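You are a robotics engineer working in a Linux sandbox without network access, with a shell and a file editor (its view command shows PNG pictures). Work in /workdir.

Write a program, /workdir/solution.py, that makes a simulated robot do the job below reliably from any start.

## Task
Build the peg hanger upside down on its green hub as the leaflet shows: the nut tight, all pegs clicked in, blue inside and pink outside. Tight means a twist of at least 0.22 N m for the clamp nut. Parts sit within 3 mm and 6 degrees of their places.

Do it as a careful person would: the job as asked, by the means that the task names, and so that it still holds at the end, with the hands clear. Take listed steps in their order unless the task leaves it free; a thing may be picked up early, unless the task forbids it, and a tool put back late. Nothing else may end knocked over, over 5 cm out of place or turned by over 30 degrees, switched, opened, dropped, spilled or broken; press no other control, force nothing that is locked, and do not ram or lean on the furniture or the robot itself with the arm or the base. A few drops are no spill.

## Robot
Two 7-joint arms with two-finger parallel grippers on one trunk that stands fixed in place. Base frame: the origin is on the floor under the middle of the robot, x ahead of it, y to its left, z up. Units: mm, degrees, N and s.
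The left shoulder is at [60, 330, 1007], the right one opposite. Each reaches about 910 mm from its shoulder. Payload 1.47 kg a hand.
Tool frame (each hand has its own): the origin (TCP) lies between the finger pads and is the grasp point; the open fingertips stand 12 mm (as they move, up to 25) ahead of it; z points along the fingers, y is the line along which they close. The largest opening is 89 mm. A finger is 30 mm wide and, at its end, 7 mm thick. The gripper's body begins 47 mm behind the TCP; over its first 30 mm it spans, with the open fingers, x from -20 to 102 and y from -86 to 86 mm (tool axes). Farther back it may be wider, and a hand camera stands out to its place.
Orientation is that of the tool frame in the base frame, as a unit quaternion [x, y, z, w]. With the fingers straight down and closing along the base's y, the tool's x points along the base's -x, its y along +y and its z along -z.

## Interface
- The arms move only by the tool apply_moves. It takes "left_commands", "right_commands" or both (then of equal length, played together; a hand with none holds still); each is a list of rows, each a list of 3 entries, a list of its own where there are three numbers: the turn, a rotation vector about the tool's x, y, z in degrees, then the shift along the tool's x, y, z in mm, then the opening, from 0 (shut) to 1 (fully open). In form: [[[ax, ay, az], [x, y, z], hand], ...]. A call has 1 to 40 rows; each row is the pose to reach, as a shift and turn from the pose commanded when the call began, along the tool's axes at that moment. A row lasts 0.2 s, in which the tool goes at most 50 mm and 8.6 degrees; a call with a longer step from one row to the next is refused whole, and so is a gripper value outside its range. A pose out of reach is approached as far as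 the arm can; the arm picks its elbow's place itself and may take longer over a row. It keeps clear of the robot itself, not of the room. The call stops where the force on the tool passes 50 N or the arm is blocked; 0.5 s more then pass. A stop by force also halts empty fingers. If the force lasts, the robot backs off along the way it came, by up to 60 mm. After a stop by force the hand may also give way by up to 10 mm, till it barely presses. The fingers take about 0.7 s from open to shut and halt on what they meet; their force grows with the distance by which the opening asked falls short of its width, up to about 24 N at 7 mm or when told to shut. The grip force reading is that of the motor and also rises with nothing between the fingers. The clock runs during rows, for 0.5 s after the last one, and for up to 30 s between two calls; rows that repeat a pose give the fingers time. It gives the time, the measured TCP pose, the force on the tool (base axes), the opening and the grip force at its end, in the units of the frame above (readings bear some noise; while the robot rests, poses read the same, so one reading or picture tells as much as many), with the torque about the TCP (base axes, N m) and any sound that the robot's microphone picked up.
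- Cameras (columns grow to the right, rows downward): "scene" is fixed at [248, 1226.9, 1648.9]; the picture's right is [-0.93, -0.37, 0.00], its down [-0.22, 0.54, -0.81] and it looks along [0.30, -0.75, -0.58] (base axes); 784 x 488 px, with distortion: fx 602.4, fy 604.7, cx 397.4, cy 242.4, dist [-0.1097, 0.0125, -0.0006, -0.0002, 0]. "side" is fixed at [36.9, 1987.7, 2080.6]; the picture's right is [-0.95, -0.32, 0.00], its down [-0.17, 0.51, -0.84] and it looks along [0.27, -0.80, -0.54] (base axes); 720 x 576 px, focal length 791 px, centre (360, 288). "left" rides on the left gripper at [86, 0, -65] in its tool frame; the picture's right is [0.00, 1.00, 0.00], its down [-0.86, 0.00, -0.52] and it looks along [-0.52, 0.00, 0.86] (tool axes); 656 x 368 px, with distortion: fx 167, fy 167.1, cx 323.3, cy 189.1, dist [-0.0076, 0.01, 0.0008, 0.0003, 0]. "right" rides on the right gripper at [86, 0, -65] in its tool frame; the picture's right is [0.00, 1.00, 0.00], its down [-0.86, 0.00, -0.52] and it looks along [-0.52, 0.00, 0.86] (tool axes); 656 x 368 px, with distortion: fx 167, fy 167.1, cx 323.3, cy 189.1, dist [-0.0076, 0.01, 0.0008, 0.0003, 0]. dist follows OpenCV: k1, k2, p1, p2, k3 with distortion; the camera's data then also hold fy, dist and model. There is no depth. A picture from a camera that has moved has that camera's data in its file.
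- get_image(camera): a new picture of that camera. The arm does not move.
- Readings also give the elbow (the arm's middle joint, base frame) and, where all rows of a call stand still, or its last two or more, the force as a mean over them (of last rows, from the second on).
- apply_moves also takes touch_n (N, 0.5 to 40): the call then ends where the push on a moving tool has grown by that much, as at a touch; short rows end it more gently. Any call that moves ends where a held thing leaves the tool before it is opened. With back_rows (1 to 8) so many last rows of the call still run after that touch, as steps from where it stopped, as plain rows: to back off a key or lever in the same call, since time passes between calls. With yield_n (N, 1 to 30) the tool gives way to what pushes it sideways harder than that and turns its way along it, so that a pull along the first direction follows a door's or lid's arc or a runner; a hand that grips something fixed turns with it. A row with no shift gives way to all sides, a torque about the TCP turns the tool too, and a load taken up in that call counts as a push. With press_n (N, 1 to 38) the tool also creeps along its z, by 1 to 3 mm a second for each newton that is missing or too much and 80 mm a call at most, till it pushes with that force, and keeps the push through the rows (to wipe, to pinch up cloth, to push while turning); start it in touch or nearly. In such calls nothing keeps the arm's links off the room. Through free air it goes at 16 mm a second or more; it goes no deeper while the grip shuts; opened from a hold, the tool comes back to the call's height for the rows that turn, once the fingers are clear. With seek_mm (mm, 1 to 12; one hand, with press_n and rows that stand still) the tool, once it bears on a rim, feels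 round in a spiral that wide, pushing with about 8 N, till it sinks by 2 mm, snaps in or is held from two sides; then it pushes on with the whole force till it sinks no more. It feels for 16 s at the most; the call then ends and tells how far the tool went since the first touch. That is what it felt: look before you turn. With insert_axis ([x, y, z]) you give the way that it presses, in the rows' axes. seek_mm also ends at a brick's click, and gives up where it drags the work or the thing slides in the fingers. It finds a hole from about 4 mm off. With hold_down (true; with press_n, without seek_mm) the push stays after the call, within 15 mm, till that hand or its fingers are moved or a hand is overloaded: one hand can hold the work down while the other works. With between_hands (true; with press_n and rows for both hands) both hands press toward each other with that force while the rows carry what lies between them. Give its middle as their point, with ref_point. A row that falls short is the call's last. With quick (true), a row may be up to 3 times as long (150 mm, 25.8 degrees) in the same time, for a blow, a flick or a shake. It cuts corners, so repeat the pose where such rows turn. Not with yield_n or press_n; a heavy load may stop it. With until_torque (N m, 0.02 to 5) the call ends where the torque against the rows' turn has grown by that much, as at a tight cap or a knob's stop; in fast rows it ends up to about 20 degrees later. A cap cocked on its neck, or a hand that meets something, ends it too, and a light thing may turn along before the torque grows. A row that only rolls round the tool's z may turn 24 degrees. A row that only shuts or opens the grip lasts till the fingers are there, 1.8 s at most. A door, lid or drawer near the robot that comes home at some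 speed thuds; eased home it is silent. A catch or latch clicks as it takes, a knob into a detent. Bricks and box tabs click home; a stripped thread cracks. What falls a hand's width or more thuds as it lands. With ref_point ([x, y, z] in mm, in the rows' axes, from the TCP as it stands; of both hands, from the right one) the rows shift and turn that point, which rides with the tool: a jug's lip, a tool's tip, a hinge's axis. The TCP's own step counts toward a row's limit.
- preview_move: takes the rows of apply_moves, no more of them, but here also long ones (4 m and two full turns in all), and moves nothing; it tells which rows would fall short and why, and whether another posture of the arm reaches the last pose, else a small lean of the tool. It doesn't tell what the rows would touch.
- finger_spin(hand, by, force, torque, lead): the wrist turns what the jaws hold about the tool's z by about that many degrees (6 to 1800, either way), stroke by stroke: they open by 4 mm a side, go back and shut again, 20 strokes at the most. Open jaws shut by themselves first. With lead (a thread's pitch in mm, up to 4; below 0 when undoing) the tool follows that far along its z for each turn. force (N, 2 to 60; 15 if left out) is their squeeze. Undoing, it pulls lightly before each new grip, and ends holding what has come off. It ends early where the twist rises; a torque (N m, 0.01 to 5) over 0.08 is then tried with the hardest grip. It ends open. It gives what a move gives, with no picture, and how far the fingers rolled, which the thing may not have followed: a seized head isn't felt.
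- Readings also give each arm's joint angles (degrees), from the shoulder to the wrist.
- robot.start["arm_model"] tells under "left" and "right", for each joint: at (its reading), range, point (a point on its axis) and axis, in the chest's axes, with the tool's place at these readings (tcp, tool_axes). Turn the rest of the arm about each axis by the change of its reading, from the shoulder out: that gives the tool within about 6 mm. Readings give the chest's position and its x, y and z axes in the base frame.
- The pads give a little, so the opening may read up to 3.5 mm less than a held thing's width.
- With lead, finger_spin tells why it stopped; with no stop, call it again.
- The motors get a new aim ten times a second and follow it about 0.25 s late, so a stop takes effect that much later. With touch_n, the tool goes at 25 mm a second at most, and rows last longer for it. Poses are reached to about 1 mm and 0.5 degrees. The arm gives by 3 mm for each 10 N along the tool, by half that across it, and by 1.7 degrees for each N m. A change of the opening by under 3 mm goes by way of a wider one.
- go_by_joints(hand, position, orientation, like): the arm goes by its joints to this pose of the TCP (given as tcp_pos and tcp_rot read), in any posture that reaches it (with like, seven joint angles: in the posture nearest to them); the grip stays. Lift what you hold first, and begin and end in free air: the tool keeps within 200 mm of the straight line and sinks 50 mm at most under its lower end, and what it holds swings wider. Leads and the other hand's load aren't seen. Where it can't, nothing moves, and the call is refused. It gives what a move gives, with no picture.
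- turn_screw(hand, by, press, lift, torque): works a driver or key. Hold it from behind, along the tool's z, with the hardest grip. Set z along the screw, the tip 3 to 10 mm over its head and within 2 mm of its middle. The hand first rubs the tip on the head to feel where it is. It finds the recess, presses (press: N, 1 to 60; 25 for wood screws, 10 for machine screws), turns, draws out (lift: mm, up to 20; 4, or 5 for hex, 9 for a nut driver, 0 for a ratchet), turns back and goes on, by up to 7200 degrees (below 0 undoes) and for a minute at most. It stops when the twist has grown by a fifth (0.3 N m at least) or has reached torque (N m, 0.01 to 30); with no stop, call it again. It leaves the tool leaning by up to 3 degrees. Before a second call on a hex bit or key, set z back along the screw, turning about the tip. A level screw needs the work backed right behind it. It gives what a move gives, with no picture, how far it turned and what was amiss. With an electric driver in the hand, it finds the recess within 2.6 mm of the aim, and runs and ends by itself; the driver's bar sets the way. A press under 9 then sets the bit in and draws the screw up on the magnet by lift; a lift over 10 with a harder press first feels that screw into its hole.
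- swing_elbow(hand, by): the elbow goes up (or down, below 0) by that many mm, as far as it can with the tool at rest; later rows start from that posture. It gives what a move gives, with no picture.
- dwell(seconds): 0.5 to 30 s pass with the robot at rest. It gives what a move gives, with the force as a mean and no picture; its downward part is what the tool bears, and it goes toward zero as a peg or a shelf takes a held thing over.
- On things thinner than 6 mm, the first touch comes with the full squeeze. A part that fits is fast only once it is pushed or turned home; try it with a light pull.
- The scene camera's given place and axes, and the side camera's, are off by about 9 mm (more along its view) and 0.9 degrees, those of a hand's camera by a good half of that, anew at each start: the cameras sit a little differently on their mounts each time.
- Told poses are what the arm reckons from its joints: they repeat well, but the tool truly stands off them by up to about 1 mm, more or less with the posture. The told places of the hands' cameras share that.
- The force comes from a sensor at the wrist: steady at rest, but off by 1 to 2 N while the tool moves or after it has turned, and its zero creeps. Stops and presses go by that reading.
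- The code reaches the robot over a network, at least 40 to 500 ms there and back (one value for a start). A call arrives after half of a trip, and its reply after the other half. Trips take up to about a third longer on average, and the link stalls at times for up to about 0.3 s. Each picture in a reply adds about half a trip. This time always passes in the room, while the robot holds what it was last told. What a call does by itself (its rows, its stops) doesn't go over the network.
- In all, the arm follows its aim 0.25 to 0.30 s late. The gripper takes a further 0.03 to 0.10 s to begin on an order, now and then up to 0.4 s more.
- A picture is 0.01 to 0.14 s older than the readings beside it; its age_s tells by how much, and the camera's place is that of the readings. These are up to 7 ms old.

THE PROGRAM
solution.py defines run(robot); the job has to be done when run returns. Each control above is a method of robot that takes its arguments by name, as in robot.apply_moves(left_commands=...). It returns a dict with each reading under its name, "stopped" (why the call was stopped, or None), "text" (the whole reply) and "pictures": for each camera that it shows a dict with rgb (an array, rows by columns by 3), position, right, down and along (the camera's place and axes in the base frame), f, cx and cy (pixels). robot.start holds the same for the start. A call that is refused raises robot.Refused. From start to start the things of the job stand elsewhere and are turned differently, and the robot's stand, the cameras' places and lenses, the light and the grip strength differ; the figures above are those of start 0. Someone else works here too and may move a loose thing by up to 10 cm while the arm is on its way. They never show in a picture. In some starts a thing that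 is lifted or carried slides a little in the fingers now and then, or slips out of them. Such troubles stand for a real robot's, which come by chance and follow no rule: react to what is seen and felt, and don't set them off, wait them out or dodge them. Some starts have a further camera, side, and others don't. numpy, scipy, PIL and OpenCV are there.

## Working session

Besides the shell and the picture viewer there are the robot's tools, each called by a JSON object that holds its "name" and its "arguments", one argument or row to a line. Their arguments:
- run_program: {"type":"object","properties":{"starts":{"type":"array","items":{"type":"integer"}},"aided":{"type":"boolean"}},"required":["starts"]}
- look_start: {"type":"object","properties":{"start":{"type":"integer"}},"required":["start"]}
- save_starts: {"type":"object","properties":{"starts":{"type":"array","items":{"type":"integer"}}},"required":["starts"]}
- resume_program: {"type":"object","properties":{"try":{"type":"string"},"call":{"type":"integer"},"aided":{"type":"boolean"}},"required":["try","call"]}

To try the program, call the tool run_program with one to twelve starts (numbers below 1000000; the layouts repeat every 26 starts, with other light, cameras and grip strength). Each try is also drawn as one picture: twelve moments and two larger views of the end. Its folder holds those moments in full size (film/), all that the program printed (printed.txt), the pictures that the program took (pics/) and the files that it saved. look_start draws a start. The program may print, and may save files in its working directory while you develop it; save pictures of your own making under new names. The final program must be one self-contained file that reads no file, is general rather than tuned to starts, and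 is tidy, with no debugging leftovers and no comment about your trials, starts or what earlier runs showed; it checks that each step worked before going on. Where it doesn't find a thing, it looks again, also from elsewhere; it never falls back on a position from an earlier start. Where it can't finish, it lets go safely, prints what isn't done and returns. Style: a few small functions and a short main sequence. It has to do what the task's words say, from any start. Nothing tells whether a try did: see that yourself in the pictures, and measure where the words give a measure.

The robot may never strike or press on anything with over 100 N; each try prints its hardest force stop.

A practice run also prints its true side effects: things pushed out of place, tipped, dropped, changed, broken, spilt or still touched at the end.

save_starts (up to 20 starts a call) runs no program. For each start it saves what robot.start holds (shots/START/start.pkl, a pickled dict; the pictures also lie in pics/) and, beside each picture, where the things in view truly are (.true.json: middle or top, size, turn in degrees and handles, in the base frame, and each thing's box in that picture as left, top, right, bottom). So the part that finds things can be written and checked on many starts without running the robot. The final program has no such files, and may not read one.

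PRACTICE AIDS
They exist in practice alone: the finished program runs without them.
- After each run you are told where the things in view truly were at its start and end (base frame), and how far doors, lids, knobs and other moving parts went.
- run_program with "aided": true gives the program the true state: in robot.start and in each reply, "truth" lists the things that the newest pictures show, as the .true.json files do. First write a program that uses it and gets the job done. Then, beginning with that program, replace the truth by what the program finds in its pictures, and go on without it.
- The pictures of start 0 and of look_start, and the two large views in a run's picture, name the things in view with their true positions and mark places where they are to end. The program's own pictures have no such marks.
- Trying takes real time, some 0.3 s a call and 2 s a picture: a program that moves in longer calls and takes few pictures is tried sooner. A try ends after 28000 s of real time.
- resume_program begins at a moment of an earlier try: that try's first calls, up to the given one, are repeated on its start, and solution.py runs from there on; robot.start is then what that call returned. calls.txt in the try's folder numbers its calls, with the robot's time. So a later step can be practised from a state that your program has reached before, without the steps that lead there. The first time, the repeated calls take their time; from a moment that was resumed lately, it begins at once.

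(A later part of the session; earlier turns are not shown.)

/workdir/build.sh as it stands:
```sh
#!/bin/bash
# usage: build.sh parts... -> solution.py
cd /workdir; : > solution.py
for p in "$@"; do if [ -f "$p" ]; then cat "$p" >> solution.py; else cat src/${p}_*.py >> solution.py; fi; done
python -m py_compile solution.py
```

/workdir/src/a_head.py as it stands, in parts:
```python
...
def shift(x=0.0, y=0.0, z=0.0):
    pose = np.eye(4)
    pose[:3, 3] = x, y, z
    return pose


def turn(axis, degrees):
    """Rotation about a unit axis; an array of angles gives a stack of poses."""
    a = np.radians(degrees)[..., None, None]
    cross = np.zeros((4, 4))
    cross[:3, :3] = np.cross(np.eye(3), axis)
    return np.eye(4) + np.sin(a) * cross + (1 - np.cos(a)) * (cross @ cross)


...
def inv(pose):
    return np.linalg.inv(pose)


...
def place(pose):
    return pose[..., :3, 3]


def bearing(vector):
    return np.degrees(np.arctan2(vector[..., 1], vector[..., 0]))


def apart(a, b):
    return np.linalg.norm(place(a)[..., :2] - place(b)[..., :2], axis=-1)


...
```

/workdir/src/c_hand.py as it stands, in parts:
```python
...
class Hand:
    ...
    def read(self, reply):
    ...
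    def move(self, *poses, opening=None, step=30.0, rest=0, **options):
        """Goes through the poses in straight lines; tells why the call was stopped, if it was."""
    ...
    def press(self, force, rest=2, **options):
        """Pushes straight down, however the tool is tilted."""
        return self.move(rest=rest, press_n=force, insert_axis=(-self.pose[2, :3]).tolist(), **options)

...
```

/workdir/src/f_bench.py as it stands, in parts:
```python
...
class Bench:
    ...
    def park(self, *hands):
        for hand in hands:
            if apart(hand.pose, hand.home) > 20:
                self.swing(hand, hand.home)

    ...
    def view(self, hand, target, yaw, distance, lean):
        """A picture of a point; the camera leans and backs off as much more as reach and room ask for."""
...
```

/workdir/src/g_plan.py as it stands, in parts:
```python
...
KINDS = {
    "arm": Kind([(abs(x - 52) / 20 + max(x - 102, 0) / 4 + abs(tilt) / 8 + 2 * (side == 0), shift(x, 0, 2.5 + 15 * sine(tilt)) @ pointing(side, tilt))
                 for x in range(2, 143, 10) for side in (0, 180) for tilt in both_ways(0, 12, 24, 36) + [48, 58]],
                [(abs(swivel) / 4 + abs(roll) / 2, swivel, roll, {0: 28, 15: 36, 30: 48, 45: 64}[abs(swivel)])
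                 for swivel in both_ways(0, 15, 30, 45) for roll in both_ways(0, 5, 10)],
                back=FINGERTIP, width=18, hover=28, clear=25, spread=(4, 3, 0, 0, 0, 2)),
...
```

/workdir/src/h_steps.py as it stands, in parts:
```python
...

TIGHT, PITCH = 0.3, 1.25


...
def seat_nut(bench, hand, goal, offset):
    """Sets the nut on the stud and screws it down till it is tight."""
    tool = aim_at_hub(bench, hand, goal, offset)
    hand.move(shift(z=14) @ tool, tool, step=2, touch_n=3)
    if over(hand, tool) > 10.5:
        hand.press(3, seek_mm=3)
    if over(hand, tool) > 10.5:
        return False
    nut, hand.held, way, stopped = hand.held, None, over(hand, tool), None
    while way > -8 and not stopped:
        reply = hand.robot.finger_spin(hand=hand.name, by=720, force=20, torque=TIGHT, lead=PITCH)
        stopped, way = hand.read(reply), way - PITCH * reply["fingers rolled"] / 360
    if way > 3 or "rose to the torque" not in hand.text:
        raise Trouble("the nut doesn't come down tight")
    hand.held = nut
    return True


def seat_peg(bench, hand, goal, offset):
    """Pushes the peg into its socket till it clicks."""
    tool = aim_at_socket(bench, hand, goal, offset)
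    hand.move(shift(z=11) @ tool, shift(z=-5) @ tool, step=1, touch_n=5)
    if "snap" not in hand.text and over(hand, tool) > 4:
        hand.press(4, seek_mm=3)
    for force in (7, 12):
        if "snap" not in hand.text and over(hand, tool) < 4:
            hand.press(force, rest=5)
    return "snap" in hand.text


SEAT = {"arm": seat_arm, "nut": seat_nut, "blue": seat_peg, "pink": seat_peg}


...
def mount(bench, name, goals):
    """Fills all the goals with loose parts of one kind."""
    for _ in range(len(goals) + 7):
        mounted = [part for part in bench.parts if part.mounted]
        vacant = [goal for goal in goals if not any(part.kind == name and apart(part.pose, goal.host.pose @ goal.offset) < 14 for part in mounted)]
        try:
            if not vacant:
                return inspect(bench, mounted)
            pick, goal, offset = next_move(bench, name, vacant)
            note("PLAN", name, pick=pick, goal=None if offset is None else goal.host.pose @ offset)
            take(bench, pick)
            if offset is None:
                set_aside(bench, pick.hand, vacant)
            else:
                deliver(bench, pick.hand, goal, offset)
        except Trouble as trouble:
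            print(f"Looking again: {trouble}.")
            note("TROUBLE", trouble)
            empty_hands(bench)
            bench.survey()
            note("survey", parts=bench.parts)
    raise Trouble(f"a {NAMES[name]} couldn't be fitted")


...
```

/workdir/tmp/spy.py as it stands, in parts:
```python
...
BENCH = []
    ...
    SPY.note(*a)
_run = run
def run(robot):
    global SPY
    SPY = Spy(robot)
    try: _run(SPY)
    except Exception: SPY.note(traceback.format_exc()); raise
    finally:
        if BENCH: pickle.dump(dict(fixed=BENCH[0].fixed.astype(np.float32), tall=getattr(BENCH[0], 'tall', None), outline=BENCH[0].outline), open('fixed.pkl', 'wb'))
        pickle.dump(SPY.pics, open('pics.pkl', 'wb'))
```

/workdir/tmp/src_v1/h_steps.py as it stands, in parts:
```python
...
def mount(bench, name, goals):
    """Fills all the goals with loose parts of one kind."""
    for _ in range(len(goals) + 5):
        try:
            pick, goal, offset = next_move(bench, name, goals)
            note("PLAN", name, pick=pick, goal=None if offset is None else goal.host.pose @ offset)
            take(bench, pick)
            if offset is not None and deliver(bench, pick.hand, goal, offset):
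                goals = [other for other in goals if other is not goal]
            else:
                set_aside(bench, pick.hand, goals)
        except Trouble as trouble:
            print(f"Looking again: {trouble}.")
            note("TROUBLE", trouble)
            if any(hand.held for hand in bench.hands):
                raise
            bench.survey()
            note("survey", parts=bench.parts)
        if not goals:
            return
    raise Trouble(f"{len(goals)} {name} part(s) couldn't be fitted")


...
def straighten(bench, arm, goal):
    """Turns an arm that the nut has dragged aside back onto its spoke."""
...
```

```bash
cd /workdir; python - <<'EOF'
import re,glob,collections
for f in sorted(glob.glob('runs/020*/trace.txt')):
    out=[]
    for l in open(f):
        m=re.search(r'PLAN (blue|pink) (\w).*grip \[(.*?)\] tilt (-?\d+).*goal (None|\[.*\])',l)
        if m:
            g=m.group(5)
            y='aside' if g=='None' else round((float(g[1:-1].split()[-1])+18)%36-18)
            out.append(f"{m.group(2)}{m.group(4)}/{y}")
    print(f[9:-10],' '.join(out))
EOF
grep -h "in hand \[" runs/020*/trace.txt | awk '{print $4,$5,$6,$7,$8,$9}' | sort -t'[' -k2 -n | sed -n '1,3p;$p' ; grep -h "in hand \(blue\|pink\|nut\)" runs/020*/trace.txt | awk '{print}' | sed 's/.*ERR//' | python -c "
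import sys,re,numpy as np
A=np.array([[float(x) for x in re.findall(r'-?\d+\.?\d*',l)] for l in sys.stdin if '[' in l]); print(len(A)); print(A[np.argsort(-abs(A[:,:3]).max(1))[:8]])"
```

```text
start10 r0/1 r0/2 r0/1 r0/2 r0/2 r-16/1 r-8/1 r0/1 r0/2 r0/2
start13 l24/3 l8/1 r0/3 l0/2 l0/2 r24/1 l24/0 l8/2 r0/2 l0/2
start14 r-8/2 r-8/2 r0/2 r0/2 r0/2 r24/2 r24/1 r0/1 r0/2 r0/2
start15 r-16/4 r-16/4 r-8/3 r0/2 r0/2 r0/4 r24/2 r24/3 r0/2 r0/2 r0/3
start17 r-8/2 r0/3 r0/2 r0/2 r0/3 r-16/2 r-16/2 r0/2 r0/2 r0/3
start18 r0/2 l0/2 r0/2 l0/2 l0/2 l-8/2 r0/2 r0/2 r0/2 l0/2
start19 r0/2 r0/3 r0/4 r0/2 r0/2 r-8/3 r-8/2 r0/4 r0/2 r0/2
start21 r0/3 r0/3 l0/2 l0/3 l0/4 r0/2 r0/2 l0/2 l0/2 l0/3
start4 r-16/2 r-16/3 r0/2 r0/2 r0/3 r32/2 r32/3 r0/2 r0/3 r0/3
start5 r0/2 r0/2 l0/3 l0/2 l0/2 r0/2 r0/2 r0/1 l0/2 l0/1
start6 
start8 r0/3 r0/2 r0/2 l0/2 r0/3 l16/0 r0/1 r0/1 r0/2 l0/2
[-1.69, -0.4, 0.35, -0.0, 0.08, 0.16]
[-1.55, 0.36, -0.3, 0.02, -0.08, -0.24]
[-1.38, 0.18, 0.33, -0.0, -0.12, 0.27]
[2.24, 1.33, -0.92, -0.0, -0.04, -0.38]
125
[[ 0.1  0.3  4.1  0.7  0. ]
 [-3.2  0.3  0.7 -0.1  0. ]
 [-0.3  1.1  3.   0.2  0. ]
 [-2.3  0.6 -0.1  0.9  0. ]
 [ 1.3  0.6  2.3  0.1  1. ]
 [ 0.1 -0.   2.2  0.1  0. ]
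 [ 1.4 -0.8  2.   0.7  0. ]
 [-1.1  1.   1.9 -0.5  0. ]]
```

```bash
cd /workdir; python - <<'EOF'
s=open('src/h_steps.py').read()
s=s.replace('''TIGHT, PITCH = 0.3, 1.25
''','''TIGHT, PITCH, HUB_PLAY = 0.3, 1.25, 1.0
''')
s=s.replace('''    while way > -8 and not stopped:
        reply =''','''    while way > -8 and not stopped:
        if hand.width > KINDS["nut"].width + 8:
            hand.move(shift(*place(tool) + max(way, 1) * Z - place(hand.pose)) @ hand.pose, opening=hand.width, step=2, touch_n=3)
        reply =''')
s=s.replace('''            hand.press(force, rest=5)
    return "snap" in hand.text
''','''            hand.press(force, rest=5)
    clicked = "snap" in hand.text
    if clicked and hand.held.kind == "pink":
        straighten(hand, goal.host, bench.hub.pose)
    return clicked
''')
s=s.replace('''def seat_peg(bench''','''def straighten(hand, arm, hub):
    """Moves an arm's outer peg to either end of the hub's play in the jig, which leaves the arm straight on the hub."""
    skew, start = (bearing(place(inv(hub) @ hand.held.pose)) + 36) % 72 - 36, hand.pose
    for angle in (HUB_PLAY, -HUB_PLAY, 0):
        motion = hub @ turn(Z, angle - skew) @ inv(hub)
        hand.move(motion @ start, step=1.5, touch_n=6)
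    arm.pose = motion @ arm.pose


def seat_peg(bench''')
s=s.replace('''        mounted = [part for part in bench.parts if part.mounted]
        vacant = [goal for goal in goals if not any(part.kind == name and apart(part.pose, goal.host.pose @ goal.offset) < 14 for part in mounted)]''','''        mounted = [part for part in bench.parts if part.mounted and part.kind == name]
        vacant = [goal for goal in goals if all(apart(part.pose, goal.host.pose @ goal.offset) > 20 for part in mounted)]''')
s=s.replace("for _ in range(len(goals) + 7):","for _ in range(len(goals) + 5):")
open('src/h_steps.py','w').write(s)
s=open('tmp/spy.py').read()
s=s.replace('''    try: _run(SPY)
''','''    try:
        _run(SPY)
        final_check()
''')
s=s.replace('''_run = run
''','''def final_check():
    b = BENCH[0]
    if not SPY.truth or not b.hub: return
    hand = b.hands[1]
    b.view(hand, place(b.hub.pose), 0, 330, 0); T = SPY.truth; b.park(hand)
    hub = [t for t in T if "hub" in t["name"]]; c = np.array(hub[0]["centre"] if hub else place(b.hub.pose)); yaw = hub[0]["yaw"] + 90 if hub else 0
    rel = lambda t: np.array(t["centre"]) - c
    ang = lambda t: round((bearing(rel(t)) + 36) % 72 - 36, 1)
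    pegs = [t for t in T if "peg" in t["name"] and abs(t["centre"][2] - 839.5) < 1.1]
    print("END hub", yaw if hub else None, "arms", sum("arm" in t["name"] and t["centre"][2] == 801 for t in T), "nut", [t["centre"][2] for t in T if "nut" in t["name"]], "pegs", len(pegs), "outer", [float(ang(t)) for t in pegs if np.hypot(*rel(t)[:2]) > 130], "tilt", max([t["tilt"] for t in pegs], default=0))
_run = run
''')
open('tmp/spy.py','w').write(s)
EOF
./build.sh a b c d e f g h tmp/spy.py
```

```text
(no output)
```

{"name": "run_program", "arguments": {
  "starts": [0,1,2,3,7,9,11,12,16,20,22,23],
  "aided": true
}}

```text
start 0: the program ran to its end; ended at 1032 s after 524 calls; force stops 0; side effects: none; picture: runs/027_start0/film.png
truly, at the start (base frame, mm): hanger arm middle [537.0, 418.0, 727.0], turned 44.0 degrees; hanger arm middle [597.0, 323.0, 727.0], turned 175.0 degrees; hanger arm middle [500.0, 210.0, 727.0], turned 75.0 degrees; hanger arm middle [718.0, 401.0, 727.0], turned 175.0 degrees; hanger arm middle [779.0, 285.0, 727.0], turned 51.0 degrees; swivel peg middle [532.0, -185.0, 767.0], turned 0.0 degrees; swivel peg middle [580.0, -185.0, 767.0], turned 0.0 degrees; swivel peg middle [628.0, -245.0, 767.0], turned 0.0 degrees; swivel peg middle [676.0, -185.0, 767.0], turned 0.0 degrees; swivel peg middle [532.0, -245.0, 767.0], turned 0.0 degrees; swivel peg middle [724.0, -245.0, 767.0], turned 0.0 degrees; swivel peg middle [628.0, -185.0, 767.0], turned 0.0 degrees; swivel peg middle [724.0, -185.0, 767.0], turned 0.0 degrees; swivel peg middle [676.0, -245.0, 767.0], turned 0.0 degrees; swivel peg middle [580.0, -245.0, 767.0], turned 0.0 degrees; clamp nut middle [588.0, -83.0, 731.0], turned 47.0 degrees
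truly, at the end (base frame, mm): hanger arm middle [568.0, 155.0, 801.0], turned 144.0 degrees; hanger arm middle [736.0, 99.0, 801.0], turned 0.0 degrees; hanger arm middle [671.0, 11.0, 801.0], turned -73.0 degrees; hanger arm middle [673.0, 188.0, 801.0], turned 71.0 degrees; hanger arm middle [566.0, 46.0, 801.0], turned -145.0 degrees; swivel peg middle [675.0, 194.0, 840.0], turned 69.0 degrees; swivel peg middle [694.0, 249.0, 840.0], turned 70.0 degrees; swivel peg middle [563.0, 159.0, 840.0], turned 142.0 degrees; swivel peg middle [690.0, -51.0, 840.0], turned -73.0 degrees; swivel peg middle [742.0, 99.0, 840.0], turned -3.0 degrees; swivel peg middle [516.0, 194.0, 840.0], turned 143.0 degrees; swivel peg middle [672.0, 5.0, 840.0], turned -74.0 degrees; swivel peg middle [513.0, 10.0, 840.0], turned 35.0 degrees; swivel peg middle [561.0, 43.0, 840.0], turned 34.0 degrees; swivel peg middle [800.0, 99.0, 840.0], turned -3.0 degrees; clamp nut middle [643.0, 100.0, 817.0], turned 35.0 degrees
The peg hanger is built.
END hub None arms 5 nut [817.0] pegs 10 outer [-1.1, -0.5, -0.7, -1.2, -0.3] tilt 0

start 1: the program ran to its end; ended at 1066 s after 528 calls; force stops 0; side effects: none; picture: runs/027_start1/film.png
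truly, at the start (base frame, mm): hanger arm middle [475.0, 412.0, 727.0], turned 70.0 degrees; hanger arm middle [578.0, 201.0, 727.0], turned -100.0 degrees; hanger arm middle [622.0, 415.0, 727.0], turned 157.0 degrees; hanger arm middle [780.0, 361.0, 727.0], turned 108.0 degrees; hanger arm middle [753.0, 191.0, 727.0], turned -99.0 degrees; swivel peg middle [532.0, -235.0, 767.0], turned 0.0 degrees; swivel peg middle [580.0, -235.0, 767.0], turned 0.0 degrees; swivel peg middle [628.0, -295.0, 767.0], turned 0.0 degrees; swivel peg middle [676.0, -235.0, 767.0], turned 0.0 degrees; swivel peg middle [532.0, -295.0, 767.0], turned 0.0 degrees; swivel peg middle [724.0, -295.0, 767.0], turned 0.0 degrees; swivel peg middle [628.0, -235.0, 767.0], turned 0.0 degrees; swivel peg middle [724.0, -235.0, 767.0], turned 0.0 degrees; swivel peg middle [676.0, -295.0, 767.0], turned 0.0 degrees; swivel peg middle [580.0, -295.0, 767.0], turned 0.0 degrees; clamp nut middle [572.0, -91.0, 731.0], turned 21.0 degrees
truly, at the end (base frame, mm): hanger arm middle [673.0, -38.0, 801.0], turned -72.0 degrees; hanger arm middle [672.0, 140.0, 801.0], turned 72.0 degrees; hanger arm middle [567.0, 106.0, 801.0], turned 145.0 degrees; hanger arm middle [568.0, -4.0, 801.0], turned -144.0 degrees; hanger arm middle [737.0, 51.0, 801.0], turned 1.0 degrees; swivel peg middle [743.0, 51.0, 840.0], turned -2.0 degrees; swivel peg middle [801.0, 52.0, 840.0], turned -1.0 degrees; swivel peg middle [675.0, -44.0, 840.0], turned -74.0 degrees; swivel peg middle [516.0, -41.0, 840.0], turned 36.0 degrees; swivel peg middle [563.0, -7.0, 839.0], turned 33.0 degrees; swivel peg middle [515.0, 143.0, 840.0], turned 143.0 degrees; swivel peg middle [674.0, 146.0, 840.0], turned 70.0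 degrees; swivel peg middle [693.0, -99.0, 840.0], turned -72.0 degrees; swivel peg middle [562.0, 109.0, 840.0], turned 143.0 degrees; swivel peg middle [691.0, 202.0, 840.0], turned 70.0 degrees; clamp nut middle [644.0, 50.0, 817.0], turned 18.0 degrees
The peg hanger is built.
END hub None arms 5 nut [817.0] pegs 10 outer [0.7, -0.3, 0.0, 0.6, 0.4] tilt 0

start 2: the program ran to its end; ended at 1801 s after 1054 calls; force stops 0; side effects: none; picture: runs/027_start2/film.png
truly, at the start (base frame, mm): hanger arm middle [378.0, 383.0, 727.0], turned 81.0 degrees; hanger arm middle [451.0, 347.0, 727.0], turned 94.0 degrees; hanger arm middle [501.0, 318.0, 727.0], turned -95.0 degrees; hanger arm middle [586.0, 279.0, 727.0], turned 97.0 degrees; hanger arm middle [479.0, 130.0, 727.0], turned 1.0 degrees; swivel peg middle [432.0, -285.0, 767.0], turned 0.0 degrees; swivel peg middle [480.0, -285.0, 767.0], turned 0.0 degrees; swivel peg middle [528.0, -345.0, 767.0], turned 0.0 degrees; swivel peg middle [576.0, -285.0, 767.0], turned 0.0 degrees; swivel peg middle [432.0, -345.0, 767.0], turned 0.0 degrees; swivel peg middle [624.0, -345.0, 767.0], turned 0.0 degrees; swivel peg middle [528.0, -285.0, 767.0], turned 0.0 degrees; swivel peg middle [624.0, -285.0, 767.0], turned 0.0 degrees; swivel peg middle [576.0, -345.0, 767.0], turned 0.0 degrees; swivel peg middle [480.0, -345.0, 767.0], turned 0.0 degrees; clamp nut middle [464.0, -173.0, 731.0], turned 25.0 degrees
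truly, at the end (base frame, mm): hanger arm middle [466.0, 52.0, 801.0], turned 147.0 degrees; hanger arm middle [470.0, -59.0, 801.0], turned -140.0 degrees; hanger arm middle [569.0, 89.0, 801.0], turned 74.0 degrees; hanger arm middle [636.0, 2.0, 801.0], turned 2.0 degrees; hanger arm middle [574.0, -88.0, 801.0], turned -70.0 degrees; swivel peg middle [518.0, -139.0, 727.0], turned -121.0 degrees; swivel peg middle [480.0, -285.0, 767.0], turned 0.0 degrees; swivel peg middle [543.0, -253.0, 727.0], turned 1.0 degrees; swivel peg middle [576.0, -285.0, 767.0], turned -5.0 degrees; swivel peg middle [571.0, 96.0, 840.0], turned 71.0 degrees; swivel peg middle [624.0, -345.0, 767.0], turned 0.0 degrees; swivel peg middle [517.0, -283.0, 768.0], turned 15.0 degrees; swivel peg middle [624.0, -285.0, 767.0], turned 0.0 degrees; swivel peg middle [642.0, 2.0, 840.0], turned 0.0 degrees; swivel peg middle [480.0, -345.0, 767.0], turned 0.0 degrees; clamp nut middle [543.0, 0.0, 817.0], turned 8.0 degrees
Looking again: a part slipped out of the fingers.
Looking again: a part slipped out of the fingers.
Looking again: a part slipped out of the fingers.
Looking again: no blue peg is found within reach.
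Looking again: no blue peg is found within reach.
Looking again: no blue peg is found within reach.
Looking again: no blue peg is found within reach.
Looking again: no blue peg is found within reach.
Looking again: no blue peg is found within reach.
Stopped: a blue peg couldn't be fitted. Not fitted: 3 x blue peg, 5 x pink peg
END hub None arms 5 nut [817.0] pegs 2 outer [] tilt 0

start 3: the program ran to its end; ended at 1442 s after 844 calls; force stops 0; side effects: none; picture: runs/027_start3/film.png
truly, at the start (base frame, mm): hanger arm middle [339.0, 467.0, 727.0], turned 19.0 degrees; hanger arm middle [399.0, 168.0, 727.0], turned 178.0 degrees; hanger arm middle [380.0, 262.0, 727.0], turned -6.0 degrees; hanger arm middle [562.0, 181.0, 727.0], turned 37.0 degrees; hanger arm middle [491.0, 327.0, 727.0], turned -97.0 degrees; swivel peg middle [332.0, -235.0, 767.0], turned 0.0 degrees; swivel peg middle [380.0, -235.0, 767.0], turned 0.0 degrees; swivel peg middle [428.0, -295.0, 767.0], turned 0.0 degrees; swivel peg middle [476.0, -235.0, 767.0], turned 0.0 degrees; swivel peg middle [332.0, -295.0, 767.0], turned 0.0 degrees; swivel peg middle [524.0, -295.0, 767.0], turned 0.0 degrees; swivel peg middle [428.0, -235.0, 767.0], turned 0.0 degrees; swivel peg middle [524.0, -235.0, 767.0], turned 0.0 degrees; swivel peg middle [476.0, -295.0, 767.0], turned 0.0 degrees; swivel peg middle [380.0, -295.0, 767.0], turned 0.0 degrees; clamp nut middle [693.0, 9.0, 731.0], turned -32.0 degrees
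truly, at the end (base frame, mm): hanger arm middle [366.0, 104.0, 801.0], turned 145.0 degrees; hanger arm middle [474.0, -38.0, 801.0], turned -69.0 degrees; hanger arm middle [469.0, 140.0, 801.0], turned 74.0 degrees; hanger arm middle [368.0, -7.0, 801.0], turned -142.0 degrees; hanger arm middle [536.0, 52.0, 801.0], turned 2.0 degrees; swivel peg middle [350.0, -126.0, 727.0], turned 173.0 degrees; swivel peg middle [380.0, -235.0, 767.0], turned 0.0 degrees; swivel peg middle [542.0, 53.0, 840.0], turned 0.0 degrees; swivel peg middle [476.0, -235.0, 767.0], turned 0.0 degrees; swivel peg middle [363.0, -11.0, 840.0], turned -143.0 degrees; swivel peg middle [524.0, -295.0, 767.0], turned 0.0 degrees; swivel peg middle [361.0, 108.0, 840.0], turned -37.0 degrees; swivel peg middle [524.0, -235.0, 767.0], turned 0.0 degrees; swivel peg middle [471.0, 146.0, 840.0], turned 71.0 degrees; swivel peg middle [380.0, -295.0, 767.0], turned 0.0 degrees; clamp nut middle [443.0, 50.0, 817.0], turned -53.0 degrees
Looking again: a part slipped out of the fingers.
Looking again: no blue peg is found within reach.
Looking again: no blue peg is found within reach.
Looking again: no blue peg is found within reach.
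Looking again: no blue peg is found within reach.
Looking again: no blue peg is found within reach.
Stopped: a blue peg couldn't be fitted. Not fitted: 1 x blue peg, 5 x pink peg
END hub None arms 5 nut [817.0] pegs 4 outer [] tilt 0

start 7: the program ran to its end; ended at 1237 s after 604 calls; force stops 0; side effects: none; picture: runs/027_start7/film.png
truly, at the start (base frame, mm): hanger arm middle [608.0, 346.0, 727.0], turned -7.0 degrees; hanger arm middle [869.0, 300.0, 727.0], turned 87.0 degrees; hanger arm middle [611.0, 167.0, 727.0], turned -60.0 degrees; hanger arm middle [732.0, 339.0, 727.0], turned 91.0 degrees; hanger arm middle [806.0, 216.0, 727.0], turned 77.0 degrees; swivel peg middle [582.0, -285.0, 767.0], turned 0.0 degrees; swivel peg middle [630.0, -285.0, 767.0], turned 0.0 degrees; swivel peg middle [678.0, -345.0, 767.0], turned 0.0 degrees; swivel peg middle [726.0, -285.0, 767.0], turned 0.0 degrees; swivel peg middle [582.0, -345.0, 767.0], turned 0.0 degrees; swivel peg middle [774.0, -345.0, 767.0], turned 0.0 degrees; swivel peg middle [678.0, -285.0, 767.0], turned 0.0 degrees; swivel peg middle [774.0, -285.0, 767.0], turned 0.0 degrees; swivel peg middle [726.0, -345.0, 767.0], turned 0.0 degrees; swivel peg middle [630.0, -345.0, 767.0], turned 0.0 degrees; clamp nut middle [573.0, 21.0, 731.0], turned 97.0 degrees
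truly, at the end (base frame, mm): hanger arm middle [723.0, -88.0, 801.0], turned -71.0 degrees; hanger arm middle [616.0, 55.0, 801.0], turned 144.0 degrees; hanger arm middle [786.0, 2.0, 801.0], turned 1.0 degrees; hanger arm middle [720.0, 89.0, 801.0], turned 73.0 degrees; hanger arm middle [617.0, -55.0, 801.0], turned -144.0 degrees; swivel peg middle [722.0, 96.0, 840.0], turned 70.0 degrees; swivel peg middle [851.0, 3.0, 840.0], turned 1.0 degrees; swivel peg middle [612.0, -59.0, 840.0], turned 34.0 degrees; swivel peg middle [565.0, -92.0, 840.0], turned -145.0 degrees; swivel peg middle [793.0, 2.0, 840.0], turned 1.0 degrees; swivel peg middle [564.0, 93.0, 840.0], turned 143.0 degrees; swivel peg middle [725.0, -94.0, 840.0], turned -73.0 degrees; swivel peg middle [745.0, -149.0, 840.0], turned -71.0 degrees; swivel peg middle [611.0, 59.0, 840.0], turned 142.0 degrees; swivel peg middle [739.0, 151.0, 840.0], turned 72.0 degrees; clamp nut middle [693.0, 0.0, 817.0], turned 62.0 degrees
Looking again: a part slipped out of the fingers.
Looking again: the clamp nut isn't where it was.
The peg hanger is built.
END hub None arms 5 nut [817.0] pegs 10 outer [1.0, -0.1, 0.3, 1.3, 0.9] tilt 0

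start 9: the program ran to its end; ended at 973 s after 513 calls; force stops 0; side effects: none; picture: runs/027_start9/film.png
truly, at the start (base frame, mm): hanger arm middle [481.0, 486.0, 727.0], turned 85.0 degrees; hanger arm middle [582.0, 331.0, 727.0], turned -177.0 degrees; hanger arm middle [560.0, 465.0, 727.0], turned 72.0 degrees; hanger arm middle [662.0, 518.0, 727.0], turned 98.0 degrees; hanger arm middle [766.0, 410.0, 727.0], turned -81.0 degrees; swivel peg middle [532.0, -135.0, 767.0], turned 0.0 degrees; swivel peg middle [580.0, -135.0, 767.0], turned 0.0 degrees; swivel peg middle [628.0, -195.0, 767.0], turned 0.0 degrees; swivel peg middle [676.0, -135.0, 767.0], turned 0.0 degrees; swivel peg middle [532.0, -195.0, 767.0], turned 0.0 degrees; swivel peg middle [724.0, -195.0, 767.0], turned 0.0 degrees; swivel peg middle [628.0, -135.0, 767.0], turned 0.0 degrees; swivel peg middle [724.0, -135.0, 767.0], turned 0.0 degrees; swivel peg middle [676.0, -195.0, 767.0], turned 0.0 degrees; swivel peg middle [580.0, -195.0, 767.0], turned 0.0 degrees; clamp nut middle [610.0, 33.0, 731.0], turned 153.0 degrees
truly, at the end (base frame, mm): hanger arm middle [671.0, 239.0, 801.0], turned 73.0 degrees; hanger arm middle [672.0, 62.0, 801.0], turned -72.0 degrees; hanger arm middle [736.0, 150.0, 801.0], turned 0.0 degrees; hanger arm middle [567.0, 205.0, 801.0], turned 144.0 degrees; hanger arm middle [567.0, 95.0, 801.0], turned -144.0 degrees; swivel peg middle [674.0, 56.0, 840.0], turned -74.0 degrees; swivel peg middle [515.0, 242.0, 840.0], turned 143.0 degrees; swivel peg middle [673.0, 245.0, 840.0], turned 70.0 degrees; swivel peg middle [690.0, 301.0, 840.0], turned 70.0 degrees; swivel peg middle [562.0, 209.0, 840.0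], turned 141.0 degrees; swivel peg middle [515.0, 57.0, 840.0], turned 35.0 degrees; swivel peg middle [742.0, 150.0, 840.0], turned -3.0 degrees; swivel peg middle [692.0, 0.0, 840.0], turned 107.0 degrees; swivel peg middle [562.0, 91.0, 840.0], turned 34.0 degrees; swivel peg middle [800.0, 150.0, 840.0], turned -2.0 degrees; clamp nut middle [643.0, 150.0, 817.0], turned 79.0 degrees
The peg hanger is built.
END hub None arms 5 nut [817.0] pegs 10 outer [0.4, 0.5, 0.3, 0.1, -0.2] tilt 0

start 11: the program ran to its end; ended at 1095 s after 683 calls; force stops 0; side effects: none; picture: runs/027_start11/film.png
truly, at the start (base frame, mm): hanger arm middle [497.0, 388.0, 727.0], turned 91.0 degrees; hanger arm middle [713.0, 118.0, 727.0], turned -166.0 degrees; hanger arm middle [590.0, 267.0, 727.0], turned -13.0 degrees; hanger arm middle [832.0, 352.0, 727.0], turned 91.0 degrees; hanger arm middle [802.0, 235.0, 727.0], turned 174.0 degrees; swivel peg middle [582.0, -285.0, 767.0], turned 0.0 degrees; swivel peg middle [630.0, -285.0, 767.0], turned 0.0 degrees; swivel peg middle [678.0, -345.0, 767.0], turned 0.0 degrees; swivel peg middle [726.0, -285.0, 767.0], turned 0.0 degrees; swivel peg middle [582.0, -345.0, 767.0], turned 0.0 degrees; swivel peg middle [774.0, -345.0, 767.0], turned 0.0 degrees; swivel peg middle [678.0, -285.0, 767.0], turned 0.0 degrees; swivel peg middle [774.0, -285.0, 767.0], turned 0.0 degrees; swivel peg middle [726.0, -345.0, 767.0], turned 0.0 degrees; swivel peg middle [630.0, -345.0, 767.0], turned 0.0 degrees; clamp nut middle [659.0, -468.0, 731.0], turned -142.0 degrees
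truly, at the end (base frame, mm): hanger arm middle [616.0, 56.0, 801.0], turned 144.0 degrees; hanger arm middle [691.0, 121.0, 729.0], turned -180.0 degrees; hanger arm middle [617.0, -54.0, 801.0], turned -144.0 degrees; hanger arm middle [812.0, 2.0, 801.0], turned 2.0 degrees; hanger arm middle [722.0, 89.0, 801.0], turned 71.0 degrees; swivel peg middle [582.0, -285.0, 767.0], turned 0.0 degrees; swivel peg middle [630.0, -285.0, 767.0], turned 0.0 degrees; swivel peg middle [678.0, -345.0, 767.0], turned 0.0 degrees; swivel peg middle [726.0, -285.0, 767.0], turned 0.0 degrees; swivel peg middle [582.0, -345.0, 767.0], turned 0.0 degrees; swivel peg middle [774.0, -345.0, 767.0], turned 0.0 degrees; swivel peg middle [678.0, -285.0, 767.0], turned 0.0 degrees; swivel peg middle [774.0, -285.0, 767.0], turned 0.0 degrees; swivel peg middle [726.0, -345.0, 767.0], turned 0.0 degrees; swivel peg middle [630.0, -345.0, 767.0], turned 0.0 degrees; clamp nut middle [659.0, -468.0, 731.0], turned -142.0 degrees
Looking again: a part slipped out of the fingers.
Looking again: no hanger arm is found within reach.
Looking again: no hanger arm is found within reach.
Looking again: no hanger arm is found within reach.
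Looking again: no hanger arm is found within reach.
Looking again: the hanger arm isn't where it was.
Stopped: a hanger arm couldn't be fitted. Not fitted: 1 x hanger arm, 1 x clamp nut, 5 x blue peg, 5 x pink peg
END hub None arms 4 nut [731.0] pegs 0 outer [] tilt 0

start 12: the program ran to its end; ended at 1216 s after 731 calls; force stops 0; side effects: none; picture: runs/027_start12/film.png
truly, at the start (base frame, mm): hanger arm middle [476.0, 253.0, 727.0], turned 97.0 degrees; hanger arm middle [733.0, 113.0, 727.0], turned 76.0 degrees; hanger arm middle [471.0, 489.0, 727.0], turned -102.0 degrees; hanger arm middle [609.0, 190.0, 727.0], turned -22.0 degrees; hanger arm middle [679.0, 347.0, 727.0], turned -44.0 degrees; swivel peg middle [532.0, -235.0, 767.0], turned 0.0 degrees; swivel peg middle [580.0, -235.0, 767.0], turned 0.0 degrees; swivel peg middle [628.0, -295.0, 767.0], turned 0.0 degrees; swivel peg middle [676.0, -235.0, 767.0], turned 0.0 degrees; swivel peg middle [532.0, -295.0, 767.0], turned 0.0 degrees; swivel peg middle [724.0, -295.0, 767.0], turned 0.0 degrees; swivel peg middle [628.0, -235.0, 767.0], turned 0.0 degrees; swivel peg middle [724.0, -235.0, 767.0], turned 0.0 degrees; swivel peg middle [676.0, -295.0, 767.0], turned 0.0 degrees; swivel peg middle [580.0, -295.0, 767.0], turned 0.0 degrees; clamp nut middle [615.0, -120.0, 731.0], turned 47.0 degrees
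truly, at the end (base frame, mm): hanger arm middle [672.0, 140.0, 801.0], turned 72.0 degrees; hanger arm middle [683.0, 85.0, 727.0], turned 76.0 degrees; hanger arm middle [566.0, 105.0, 801.0], turned 144.0 degrees; hanger arm middle [737.0, 50.0, 801.0], turned 0.0 degrees; hanger arm middle [567.0, -5.0, 801.0], turned -144.0 degrees; swivel peg middle [532.0, -235.0, 767.0], turned 0.0 degrees; swivel peg middle [580.0, -235.0, 767.0], turned 0.0 degrees; swivel peg middle [628.0, -295.0, 767.0], turned 0.0 degrees; swivel peg middle [676.0, -235.0, 767.0], turned 0.0 degrees; swivel peg middle [532.0, -295.0, 767.0], turned 0.0 degrees; swivel peg middle [724.0, -295.0, 767.0], turned 0.0 degrees; swivel peg middle [628.0, -235.0, 767.0], turned 0.0 degrees; swivel peg middle [724.0, -235.0, 767.0], turned 0.0 degrees; swivel peg middle [676.0, -295.0, 767.0], turned 0.0 degrees; swivel peg middle [580.0, -295.0, 767.0], turned 0.0 degrees; clamp nut middle [615.0, -120.0, 731.0], turned 47.0 degrees
Looking again: the hanger arm isn't where it was.
Looking again: no hanger arm is found within reach.
Looking again: no hanger arm is found within reach.
Looking again: no hanger arm is found within reach.
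Looking again: no hanger arm is found within reach.
Looking again: no hanger arm is found within reach.
Stopped: a hanger arm couldn't be fitted. Not fitted: 1 x hanger arm, 1 x clamp nut, 5 x blue peg, 5 x pink peg
END hub None arms 4 nut [731.0] pegs 0 outer [] tilt 0

start 16: the program ran to its end; ended at 1156 s after 602 calls; force stops 0; side effects: none; picture: runs/027_start16/film.png
truly, at the start (base frame, mm): hanger arm middle [523.0, 516.0, 727.0], turned 98.0 degrees; hanger arm middle [541.0, 364.0, 727.0], turned -158.0 degrees; hanger arm middle [665.0, 454.0, 727.0], turned 87.0 degrees; hanger arm middle [742.0, 123.0, 727.0], turned 89.0 degrees; hanger arm middle [774.0, 331.0, 727.0], turned 85.0 degrees; swivel peg middle [532.0, -235.0, 767.0], turned 0.0 degrees; swivel peg middle [580.0, -235.0, 767.0], turned 0.0 degrees; swivel peg middle [628.0, -295.0, 767.0], turned 0.0 degrees; swivel peg middle [676.0, -235.0, 767.0], turned 0.0 degrees; swivel peg middle [532.0, -295.0, 767.0], turned 0.0 degrees; swivel peg middle [724.0, -295.0, 767.0], turned 0.0 degrees; swivel peg middle [628.0, -235.0, 767.0], turned 0.0 degrees; swivel peg middle [724.0, -235.0, 767.0], turned 0.0 degrees; swivel peg middle [676.0, -295.0, 767.0], turned 0.0 degrees; swivel peg middle [580.0, -295.0, 767.0], turned 0.0 degrees; clamp nut middle [564.0, 181.0, 731.0], turned 57.0 degrees
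truly, at the end (base frame, mm): hanger arm middle [736.0, 51.0, 801.0], turned 1.0 degrees; hanger arm middle [672.0, -39.0, 801.0], turned -72.0 degrees; hanger arm middle [567.0, 105.0, 801.0], turned 145.0 degrees; hanger arm middle [568.0, -4.0, 801.0], turned -144.0 degrees; hanger arm middle [673.0, 139.0, 801.0], turned 72.0 degrees; swivel peg middle [743.0, 51.0, 840.0], turned -2.0 degrees; swivel peg middle [801.0, 51.0, 841.0], turned -2.0 degrees; swivel peg middle [674.0, -45.0, 840.0], turned -75.0 degrees; swivel peg middle [691.0, -100.0, 840.0], turned -72.0 degrees; swivel peg middle [562.0, 109.0, 840.0], turned 142.0 degrees; swivel peg middle [516.0, -42.0, 840.0], turned 34.0 degrees; swivel peg middle [675.0, 145.0, 840.0], turned 69.0 degrees; swivel peg middle [515.0, 142.0, 840.0], turned 144.0 degrees; swivel peg middle [562.0, -8.0, 840.0], turned 32.0 degrees; swivel peg middle [693.0, 200.0, 840.0], turned -111.0 degrees; clamp nut middle [643.0, 50.0, 817.0], turned 10.0 degrees
Looking again: the hanger arm isn't where it was.
Looking again: the pink peg isn't where it was.
The peg hanger is built.
END hub None arms 5 nut [817.0] pegs 9 outer [-0.3, 0.1, 0.5, -0.5] tilt 0

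start 20: the program ran to its end; ended at 1078 s after 545 calls; force stops 0; side effects: none; picture: runs/027_start20/film.png
truly, at the start (base frame, mm): hanger arm middle [563.0, 252.0, 727.0], turned 51.0 degrees; hanger arm middle [693.0, 343.0, 727.0], turned 66.0 degrees; hanger arm middle [862.0, 359.0, 727.0], turned -89.0 degrees; hanger arm middle [578.0, 521.0, 727.0], turned 146.0 degrees; hanger arm middle [780.0, 313.0, 727.0], turned -105.0 degrees; swivel peg middle [582.0, -185.0, 767.0], turned 0.0 degrees; swivel peg middle [630.0, -185.0, 767.0], turned 0.0 degrees; swivel peg middle [678.0, -245.0, 767.0], turned 0.0 degrees; swivel peg middle [726.0, -185.0, 767.0], turned 0.0 degrees; swivel peg middle [582.0, -245.0, 767.0], turned 0.0 degrees; swivel peg middle [774.0, -245.0, 767.0], turned 0.0 degrees; swivel peg middle [678.0, -185.0, 767.0], turned 0.0 degrees; swivel peg middle [774.0, -185.0, 767.0], turned 0.0 degrees; swivel peg middle [726.0, -245.0, 767.0], turned 0.0 degrees; swivel peg middle [630.0, -245.0, 767.0], turned 0.0 degrees; clamp nut middle [575.0, -76.0, 731.0], turned -91.0 degrees
truly, at the end (base frame, mm): hanger arm middle [617.0, 46.0, 801.0], turned -144.0 degrees; hanger arm middle [785.0, 101.0, 801.0], turned 0.0 degrees; hanger arm middle [722.0, 190.0, 801.0], turned 72.0 degrees; hanger arm middle [722.0, 12.0, 801.0], turned -71.0 degrees; hanger arm middle [617.0, 156.0, 801.0], turned 145.0 degrees; swivel peg middle [724.0, 196.0, 840.0], turned 70.0 degrees; swivel peg middle [742.0, 251.0, 840.0], turned 71.0 degrees; swivel peg middle [611.0, 159.0, 840.0], turned 162.0 degrees; swivel peg middle [565.0, 7.0, 840.0], turned 35.0 degrees; swivel peg middle [792.0, 101.0,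 840.0], turned -2.0 degrees; swivel peg middle [743.0, -49.0, 840.0], turned 87.0 degrees; swivel peg middle [724.0, 6.0, 840.0], turned -75.0 degrees; swivel peg middle [564.0, 192.0, 840.0], turned -18.0 degrees; swivel peg middle [612.0, 42.0, 840.0], turned 34.0 degrees; swivel peg middle [850.0, 101.0, 840.0], turned -1.0 degrees; clamp nut middle [693.0, 101.0, 817.0], turned -93.0 degrees
The peg hanger is built.
END hub None arms 5 nut [817.0] pegs 10 outer [0.2, -0.2, 0.5, 0.5, 0.5] tilt 0

start 22: the program ran to its end; ended at 946 s after 486 calls; force stops 0; side effects: none; picture: runs/027_start22/film.png
truly, at the start (base frame, mm): hanger arm middle [588.0, 280.0, 727.0], turned 49.0 degrees; hanger arm middle [708.0, 125.0, 727.0], turned -82.0 degrees; hanger arm middle [712.0, 340.0, 727.0], turned 80.0 degrees; hanger arm middle [815.0, 259.0, 727.0], turned -60.0 degrees; hanger arm middle [823.0, -139.0, 727.0], turned -124.0 degrees; swivel peg middle [582.0, -335.0, 767.0], turned 0.0 degrees; swivel peg middle [630.0, -335.0, 767.0], turned 0.0 degrees; swivel peg middle [678.0, -395.0, 767.0], turned 0.0 degrees; swivel peg middle [726.0, -335.0, 767.0], turned 0.0 degrees; swivel peg middle [582.0, -395.0, 767.0], turned 0.0 degrees; swivel peg middle [774.0, -395.0, 767.0], turned 0.0 degrees; swivel peg middle [678.0, -335.0, 767.0], turned 0.0 degrees; swivel peg middle [774.0, -335.0, 767.0], turned 0.0 degrees; swivel peg middle [726.0, -395.0, 767.0], turned 0.0 degrees; swivel peg middle [630.0, -395.0, 767.0], turned 0.0 degrees; clamp nut middle [544.0, -29.0, 731.0], turned -120.0 degrees
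truly, at the end (base frame, mm): hanger arm middle [723.0, 40.0, 801.0], turned 72.0 degrees; hanger arm middle [618.0, -105.0, 801.0], turned -143.0 degrees; hanger arm middle [618.0, 6.0, 801.0], turned 144.0 degrees; hanger arm middle [787.0, -49.0, 801.0], turned 0.0 degrees; hanger arm middle [722.0, -139.0, 801.0], turned -72.0 degrees; swivel peg middle [582.0, -335.0, 767.0], turned 0.0 degrees; swivel peg middle [630.0, -335.0, 767.0], turned 0.0 degrees; swivel peg middle [678.0, -395.0, 767.0], turned 0.0 degrees; swivel peg middle [726.0, -335.0, 767.0], turned 0.0 degrees; swivel peg middle [582.0, -395.0, 767.0], turned 0.0 degrees; swivel peg middle [774.0, -395.0, 767.0], turned 0.0 degrees; swivel peg middle [678.0, -335.0, 767.0], turned 0.0 degrees; swivel peg middle [774.0, -335.0, 767.0], turned 0.0 degrees; swivel peg middle [726.0, -395.0, 767.0], turned 0.0 degrees; swivel peg middle [630.0, -395.0, 767.0], turned 0.0 degrees; clamp nut middle [544.0, -29.0, 731.0], turned -120.0 degrees
Looking again: the hand didn't get through.
Looking again: the hand didn't get through.
Looking again: the hand didn't get through.
Looking again: the hand didn't get through.
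Looking again: the hand didn't get through.
Stopped: a hanger arm couldn't be fitted. Not fitted: 1 x clamp nut, 5 x blue peg, 5 x pink peg
END hub None arms 5 nut [731.0] pegs 0 outer [] tilt 0

start 23: the program ran to its end; ended at 1669 s after 882 calls; force stops 0; side effects: none; picture: runs/027_start23/film.png
truly, at the start (base frame, mm): hanger arm middle [457.0, 316.0, 727.0], turned 99.0 degrees; hanger arm middle [607.0, 376.0, 727.0], turned -86.0 degrees; hanger arm middle [546.0, 414.0, 727.0], turned -75.0 degrees; hanger arm middle [781.0, 175.0, 727.0], turned -103.0 degrees; hanger arm middle [728.0, 351.0, 727.0], turned 118.0 degrees; swivel peg middle [532.0, -235.0, 767.0], turned 0.0 degrees; swivel peg middle [580.0, -235.0, 767.0], turned 0.0 degrees; swivel peg middle [628.0, -295.0, 767.0], turned 0.0 degrees; swivel peg middle [676.0, -235.0, 767.0], turned 0.0 degrees; swivel peg middle [532.0, -295.0, 767.0], turned 0.0 degrees; swivel peg middle [724.0, -295.0, 767.0], turned 0.0 degrees; swivel peg middle [628.0, -235.0, 767.0], turned 0.0 degrees; swivel peg middle [724.0, -235.0, 767.0], turned 0.0 degrees; swivel peg middle [676.0, -295.0, 767.0], turned 0.0 degrees; swivel peg middle [580.0, -295.0, 767.0], turned 0.0 degrees; clamp nut middle [542.0, 51.0, 731.0], turned 91.0 degrees
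truly, at the end (base frame, mm): hanger arm middle [736.0, 53.0, 801.0], turned 2.0 degrees; hanger arm middle [565.0, 103.0, 801.0], turned 147.0 degrees; hanger arm middle [569.0, -7.0, 801.0], turned -142.0 degrees; hanger arm middle [670.0, 140.0, 801.0], turned 74.0 degrees; hanger arm middle [674.0, -38.0, 801.0], turned -70.0 degrees; swivel peg middle [671.0, 147.0, 840.0], turned 71.0 degrees; swivel peg middle [580.0, -235.0, 767.0], turned 0.0 degrees; swivel peg middle [560.0, 106.0, 840.0], turned 144.0 degrees; swivel peg middle [685.0, -234.0, 768.0], turned -2.0 degrees; swivel peg middle [564.0, -11.0, 840.0], turned 37.0 degrees; swivel peg middle [724.0, -295.0, 767.0], turned 0.0 degrees; swivel peg middle [661.0, -154.0, 727.0], turned -121.0 degrees; swivel peg middle [724.0, -235.0, 767.0], turned 0.0 degrees; swivel peg middle [676.0, -44.0, 840.0], turned -73.0 degrees; swivel peg middle [580.0, -295.0, 767.0], turned 0.0 degrees; clamp nut middle [643.0, 51.0, 817.0], turned 74.0 degrees
Looking again: a part slipped out of the fingers.
Looking again: no blue peg is found within reach.
Looking again: no blue peg is found within reach.
Looking again: no blue peg is found within reach.
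Looking again: no blue peg is found within reach.
Looking again: no blue peg is found within reach.
Stopped: a blue peg couldn't be fitted. Not fitted: 1 x blue peg, 5 x pink peg
END hub None arms 5 nut [817.0] pegs 4 outer [] tilt 0
```

```bash
cd /workdir; for s in 2 3 7 11 23; do f=runs/027_start$s/trace.txt; echo "== $s"; grep -n -B9 "slipped" $f | grep -v " pic \|go_by.*w 2[0-9]\|go_by.*w 88" | cut -c1-200 | sed 's/stopped.*the held thing left the tool/LEFT/' | grep -v touch_n; done | head -70
```

```text
== 2
119-116 179.7 apply l 4r  [493.6, 131.4, 774.8] F [-0.1, -0.5, -0.3] w 27.7  
121-   # last look arm [0.01, -0.88, 0.0, 0.0, 0.0, -0.01] [0.93, 1.0, 1.0, 1.0] ERR [-1.5  0.3  0.3] yaw 0.5 tilt 0
123-119 183.6 apply l 1r  [492.9, 130.6, 747.2] F [0.1, 0.2, 0.7] w 17.9  
124-120 186.4 apply l 10r  [492.5, 130.9, 823.4] F [0.3, 0.1, 0.5] w 0.0 ['LEFT'] 
125:   # TROUBLE a part slipped out of the fingers
--
402-350 703.0 apply r 4r  [527.7, -345.5, 841.2] F [0.1, -0.2, -0.3] w 26.5  
404-   # last look blue [0.45, 0.29, 0.0, 0.0, 0.0, -0.0] [0.95] ERR [0.2 0.3 0.6] yaw -4.1 tilt 0
406-353 708.5 apply r 1r  [528.7, -345.0, 781.6] F [-0.1, 0.1, 0.3] w 12.5  
407-354 711.2 apply r 10r  [527.9, -344.0, 861.3] F [0.1, 0.2, -0.3] w 12.5  
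408-355 712.2 apply r 1r  [527.5, -343.8, 891.7] F [-0.3, 0.0, -0.2] w 12.5  
409-356 714.4 go_by r   [541.7, -146.6, 894.2] F [0.0, 0.0, 0.1] w 0.0 ['LEFT'] 
410:   # TROUBLE a part slipped out of the fingers
--
503-446 853.5 go_by r   [432.4, -285.0, 874.8] F [0.0, 0.2, -0.4] w 0.0  
504-447 854.5 apply r 2r  [431.0, -285.3, 841.1] F [0.4, 0.1, -0.3] w 26.1  
506-   # last look blue [0.13, -0.17, 0.0, 0.0, 0.0, 0.0] [0.83] ERR [-0.  -0.1  0.6] yaw 2.2 tilt 0
508-450 860.0 apply r 1r  [432.2, -284.7, 781.0] F [0.1, 0.2, 0.1] w 12.1  
509-451 862.6 apply r 10r  [432.1, -285.8, 861.1] F [-0.1, 0.2, -0.2] w 12.1  
510-452 863.8 apply r 2r  [432.3, -285.5, 891.0] F [-0.1, -0.1, -0.4] w 12.1  
511-453 866.2 go_by r   [487.0, -130.3, 902.2] F [-0.1, 0.0, 0.1] w 0.0 ['heard: thud', 'LEFT', 'JOINTS [-7.0, 0.0, 8.0, 0.0, -1.0, -0.0, 0.0]'] 
512:   # TROUBLE a part slipped out of the fingers
== 3
388-336 693.5 apply l 5r  [330.7, -235.6, 841.9] F [0.3, 0.0, 0.0] w 26.2  
390-   # last look blue [0.89, 1.08, 0.0, 0.0, 0.0, 0.0] [0.82] ERR [0.6 1.3 1. ] yaw 4.0 tilt 0
392-339 698.5 apply l 1r  [333.3, -233.8, 781.2] F [0.1, 0.3, 0.0] w 12.5  
393-340 701.1 apply l 10r  [332.4, -233.4, 862.0] F [0.1, -0.2, 0.2] w 12.5  
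394-341 702.2 apply l 2r  [332.5, -233.0, 892.3] F [0.7, 0.1, -0.3] w 12.5  
395-342 704.1 go_by l   [360.4, -160.9, 900.7] F [0.1, -0.2, 0.3] w 0.0 ['heard: thud'] 
396:   # TROUBLE a part slipped out of the fingers
== 7
119-116 194.9 apply l 4r  [598.6, 187.9, 779.3] F [-0.5, 0.2, 0.3] w 27.6  
121-   # last look arm [-0.2, 0.51, 0.0, 0.0, 0.0, -0.07] [0.98, 0.94, 1.0, 0.69] ERR [0.5 0.  0.2] yaw -0.6 tilt 0
123-119 199.0 apply l 1r  [599.8, 188.3, 749.7] F [0.0, -0.2, 0.3] w 18.0  
124-120 201.8 apply l 10r  [599.2, 188.4, 831.3] F [0.0, 0.0, -0.5] w 0.0  
125:   # TROUBLE a part slipped out of the fingers
== 11
118-115 185.7 apply l 4r  [669.2, 110.1, 778.0] F [-0.5, 0.4, -0.4] w 28.1  
120-   # last look arm [0.32, 0.62, 0.0, 0.0, 0.0, -0.17] [0.33, 0.86, 0.0, 1.0] ERR [ 0.8 -0.2  0.5] yaw -0.4 tilt 0
122-118 189.3 apply l 1r  [668.1, 110.5, 749.6] F [0.4, -0.1, 0.5] w 18.8  
123-119 191.9 apply l 21r  [635.2, 173.1, 763.3] F [-1.1, -0.5, 0.2] w 0.0 ['LEFT'] 
124:   # TROUBLE a part slipped out of the fingers
== 23
322-282 644.9 apply r 3r  [626.0, -233.6, 841.2] F [-1.3, 2.8, 3.0] w 25.6  
324-   # last look blue [0.98, -0.56, 0.0, 0.0, 0.0, 0.0] [0.97] ERR [0.5 0.4 0.6] yaw 1.4 tilt 0
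326-285 650.8 apply r 1r  [629.2, -235.1, 781.5] F [0.0, 0.4, -0.2] w 11.9  
327-286 653.6 apply r 10r  [628.2, -234.5, 860.9] F [0.2, 0.3, -0.3] w 11.9  
328-287 654.8 apply r 1r  [627.6, -234.6, 890.6] F [0.4, 0.1, -0.3] w 10.8  
329-288 655.9 go_by r   [631.0, -226.5, 892.1] F [-0.4, 2.3, -0.1] w 0.0 ['LEFT', 'JOINTS [-12.0, -17.0, 1.0, 28.0, 3.0, -13.0, -12.0]'] 
330:   # TROUBLE a part slipped out of the fingers
```

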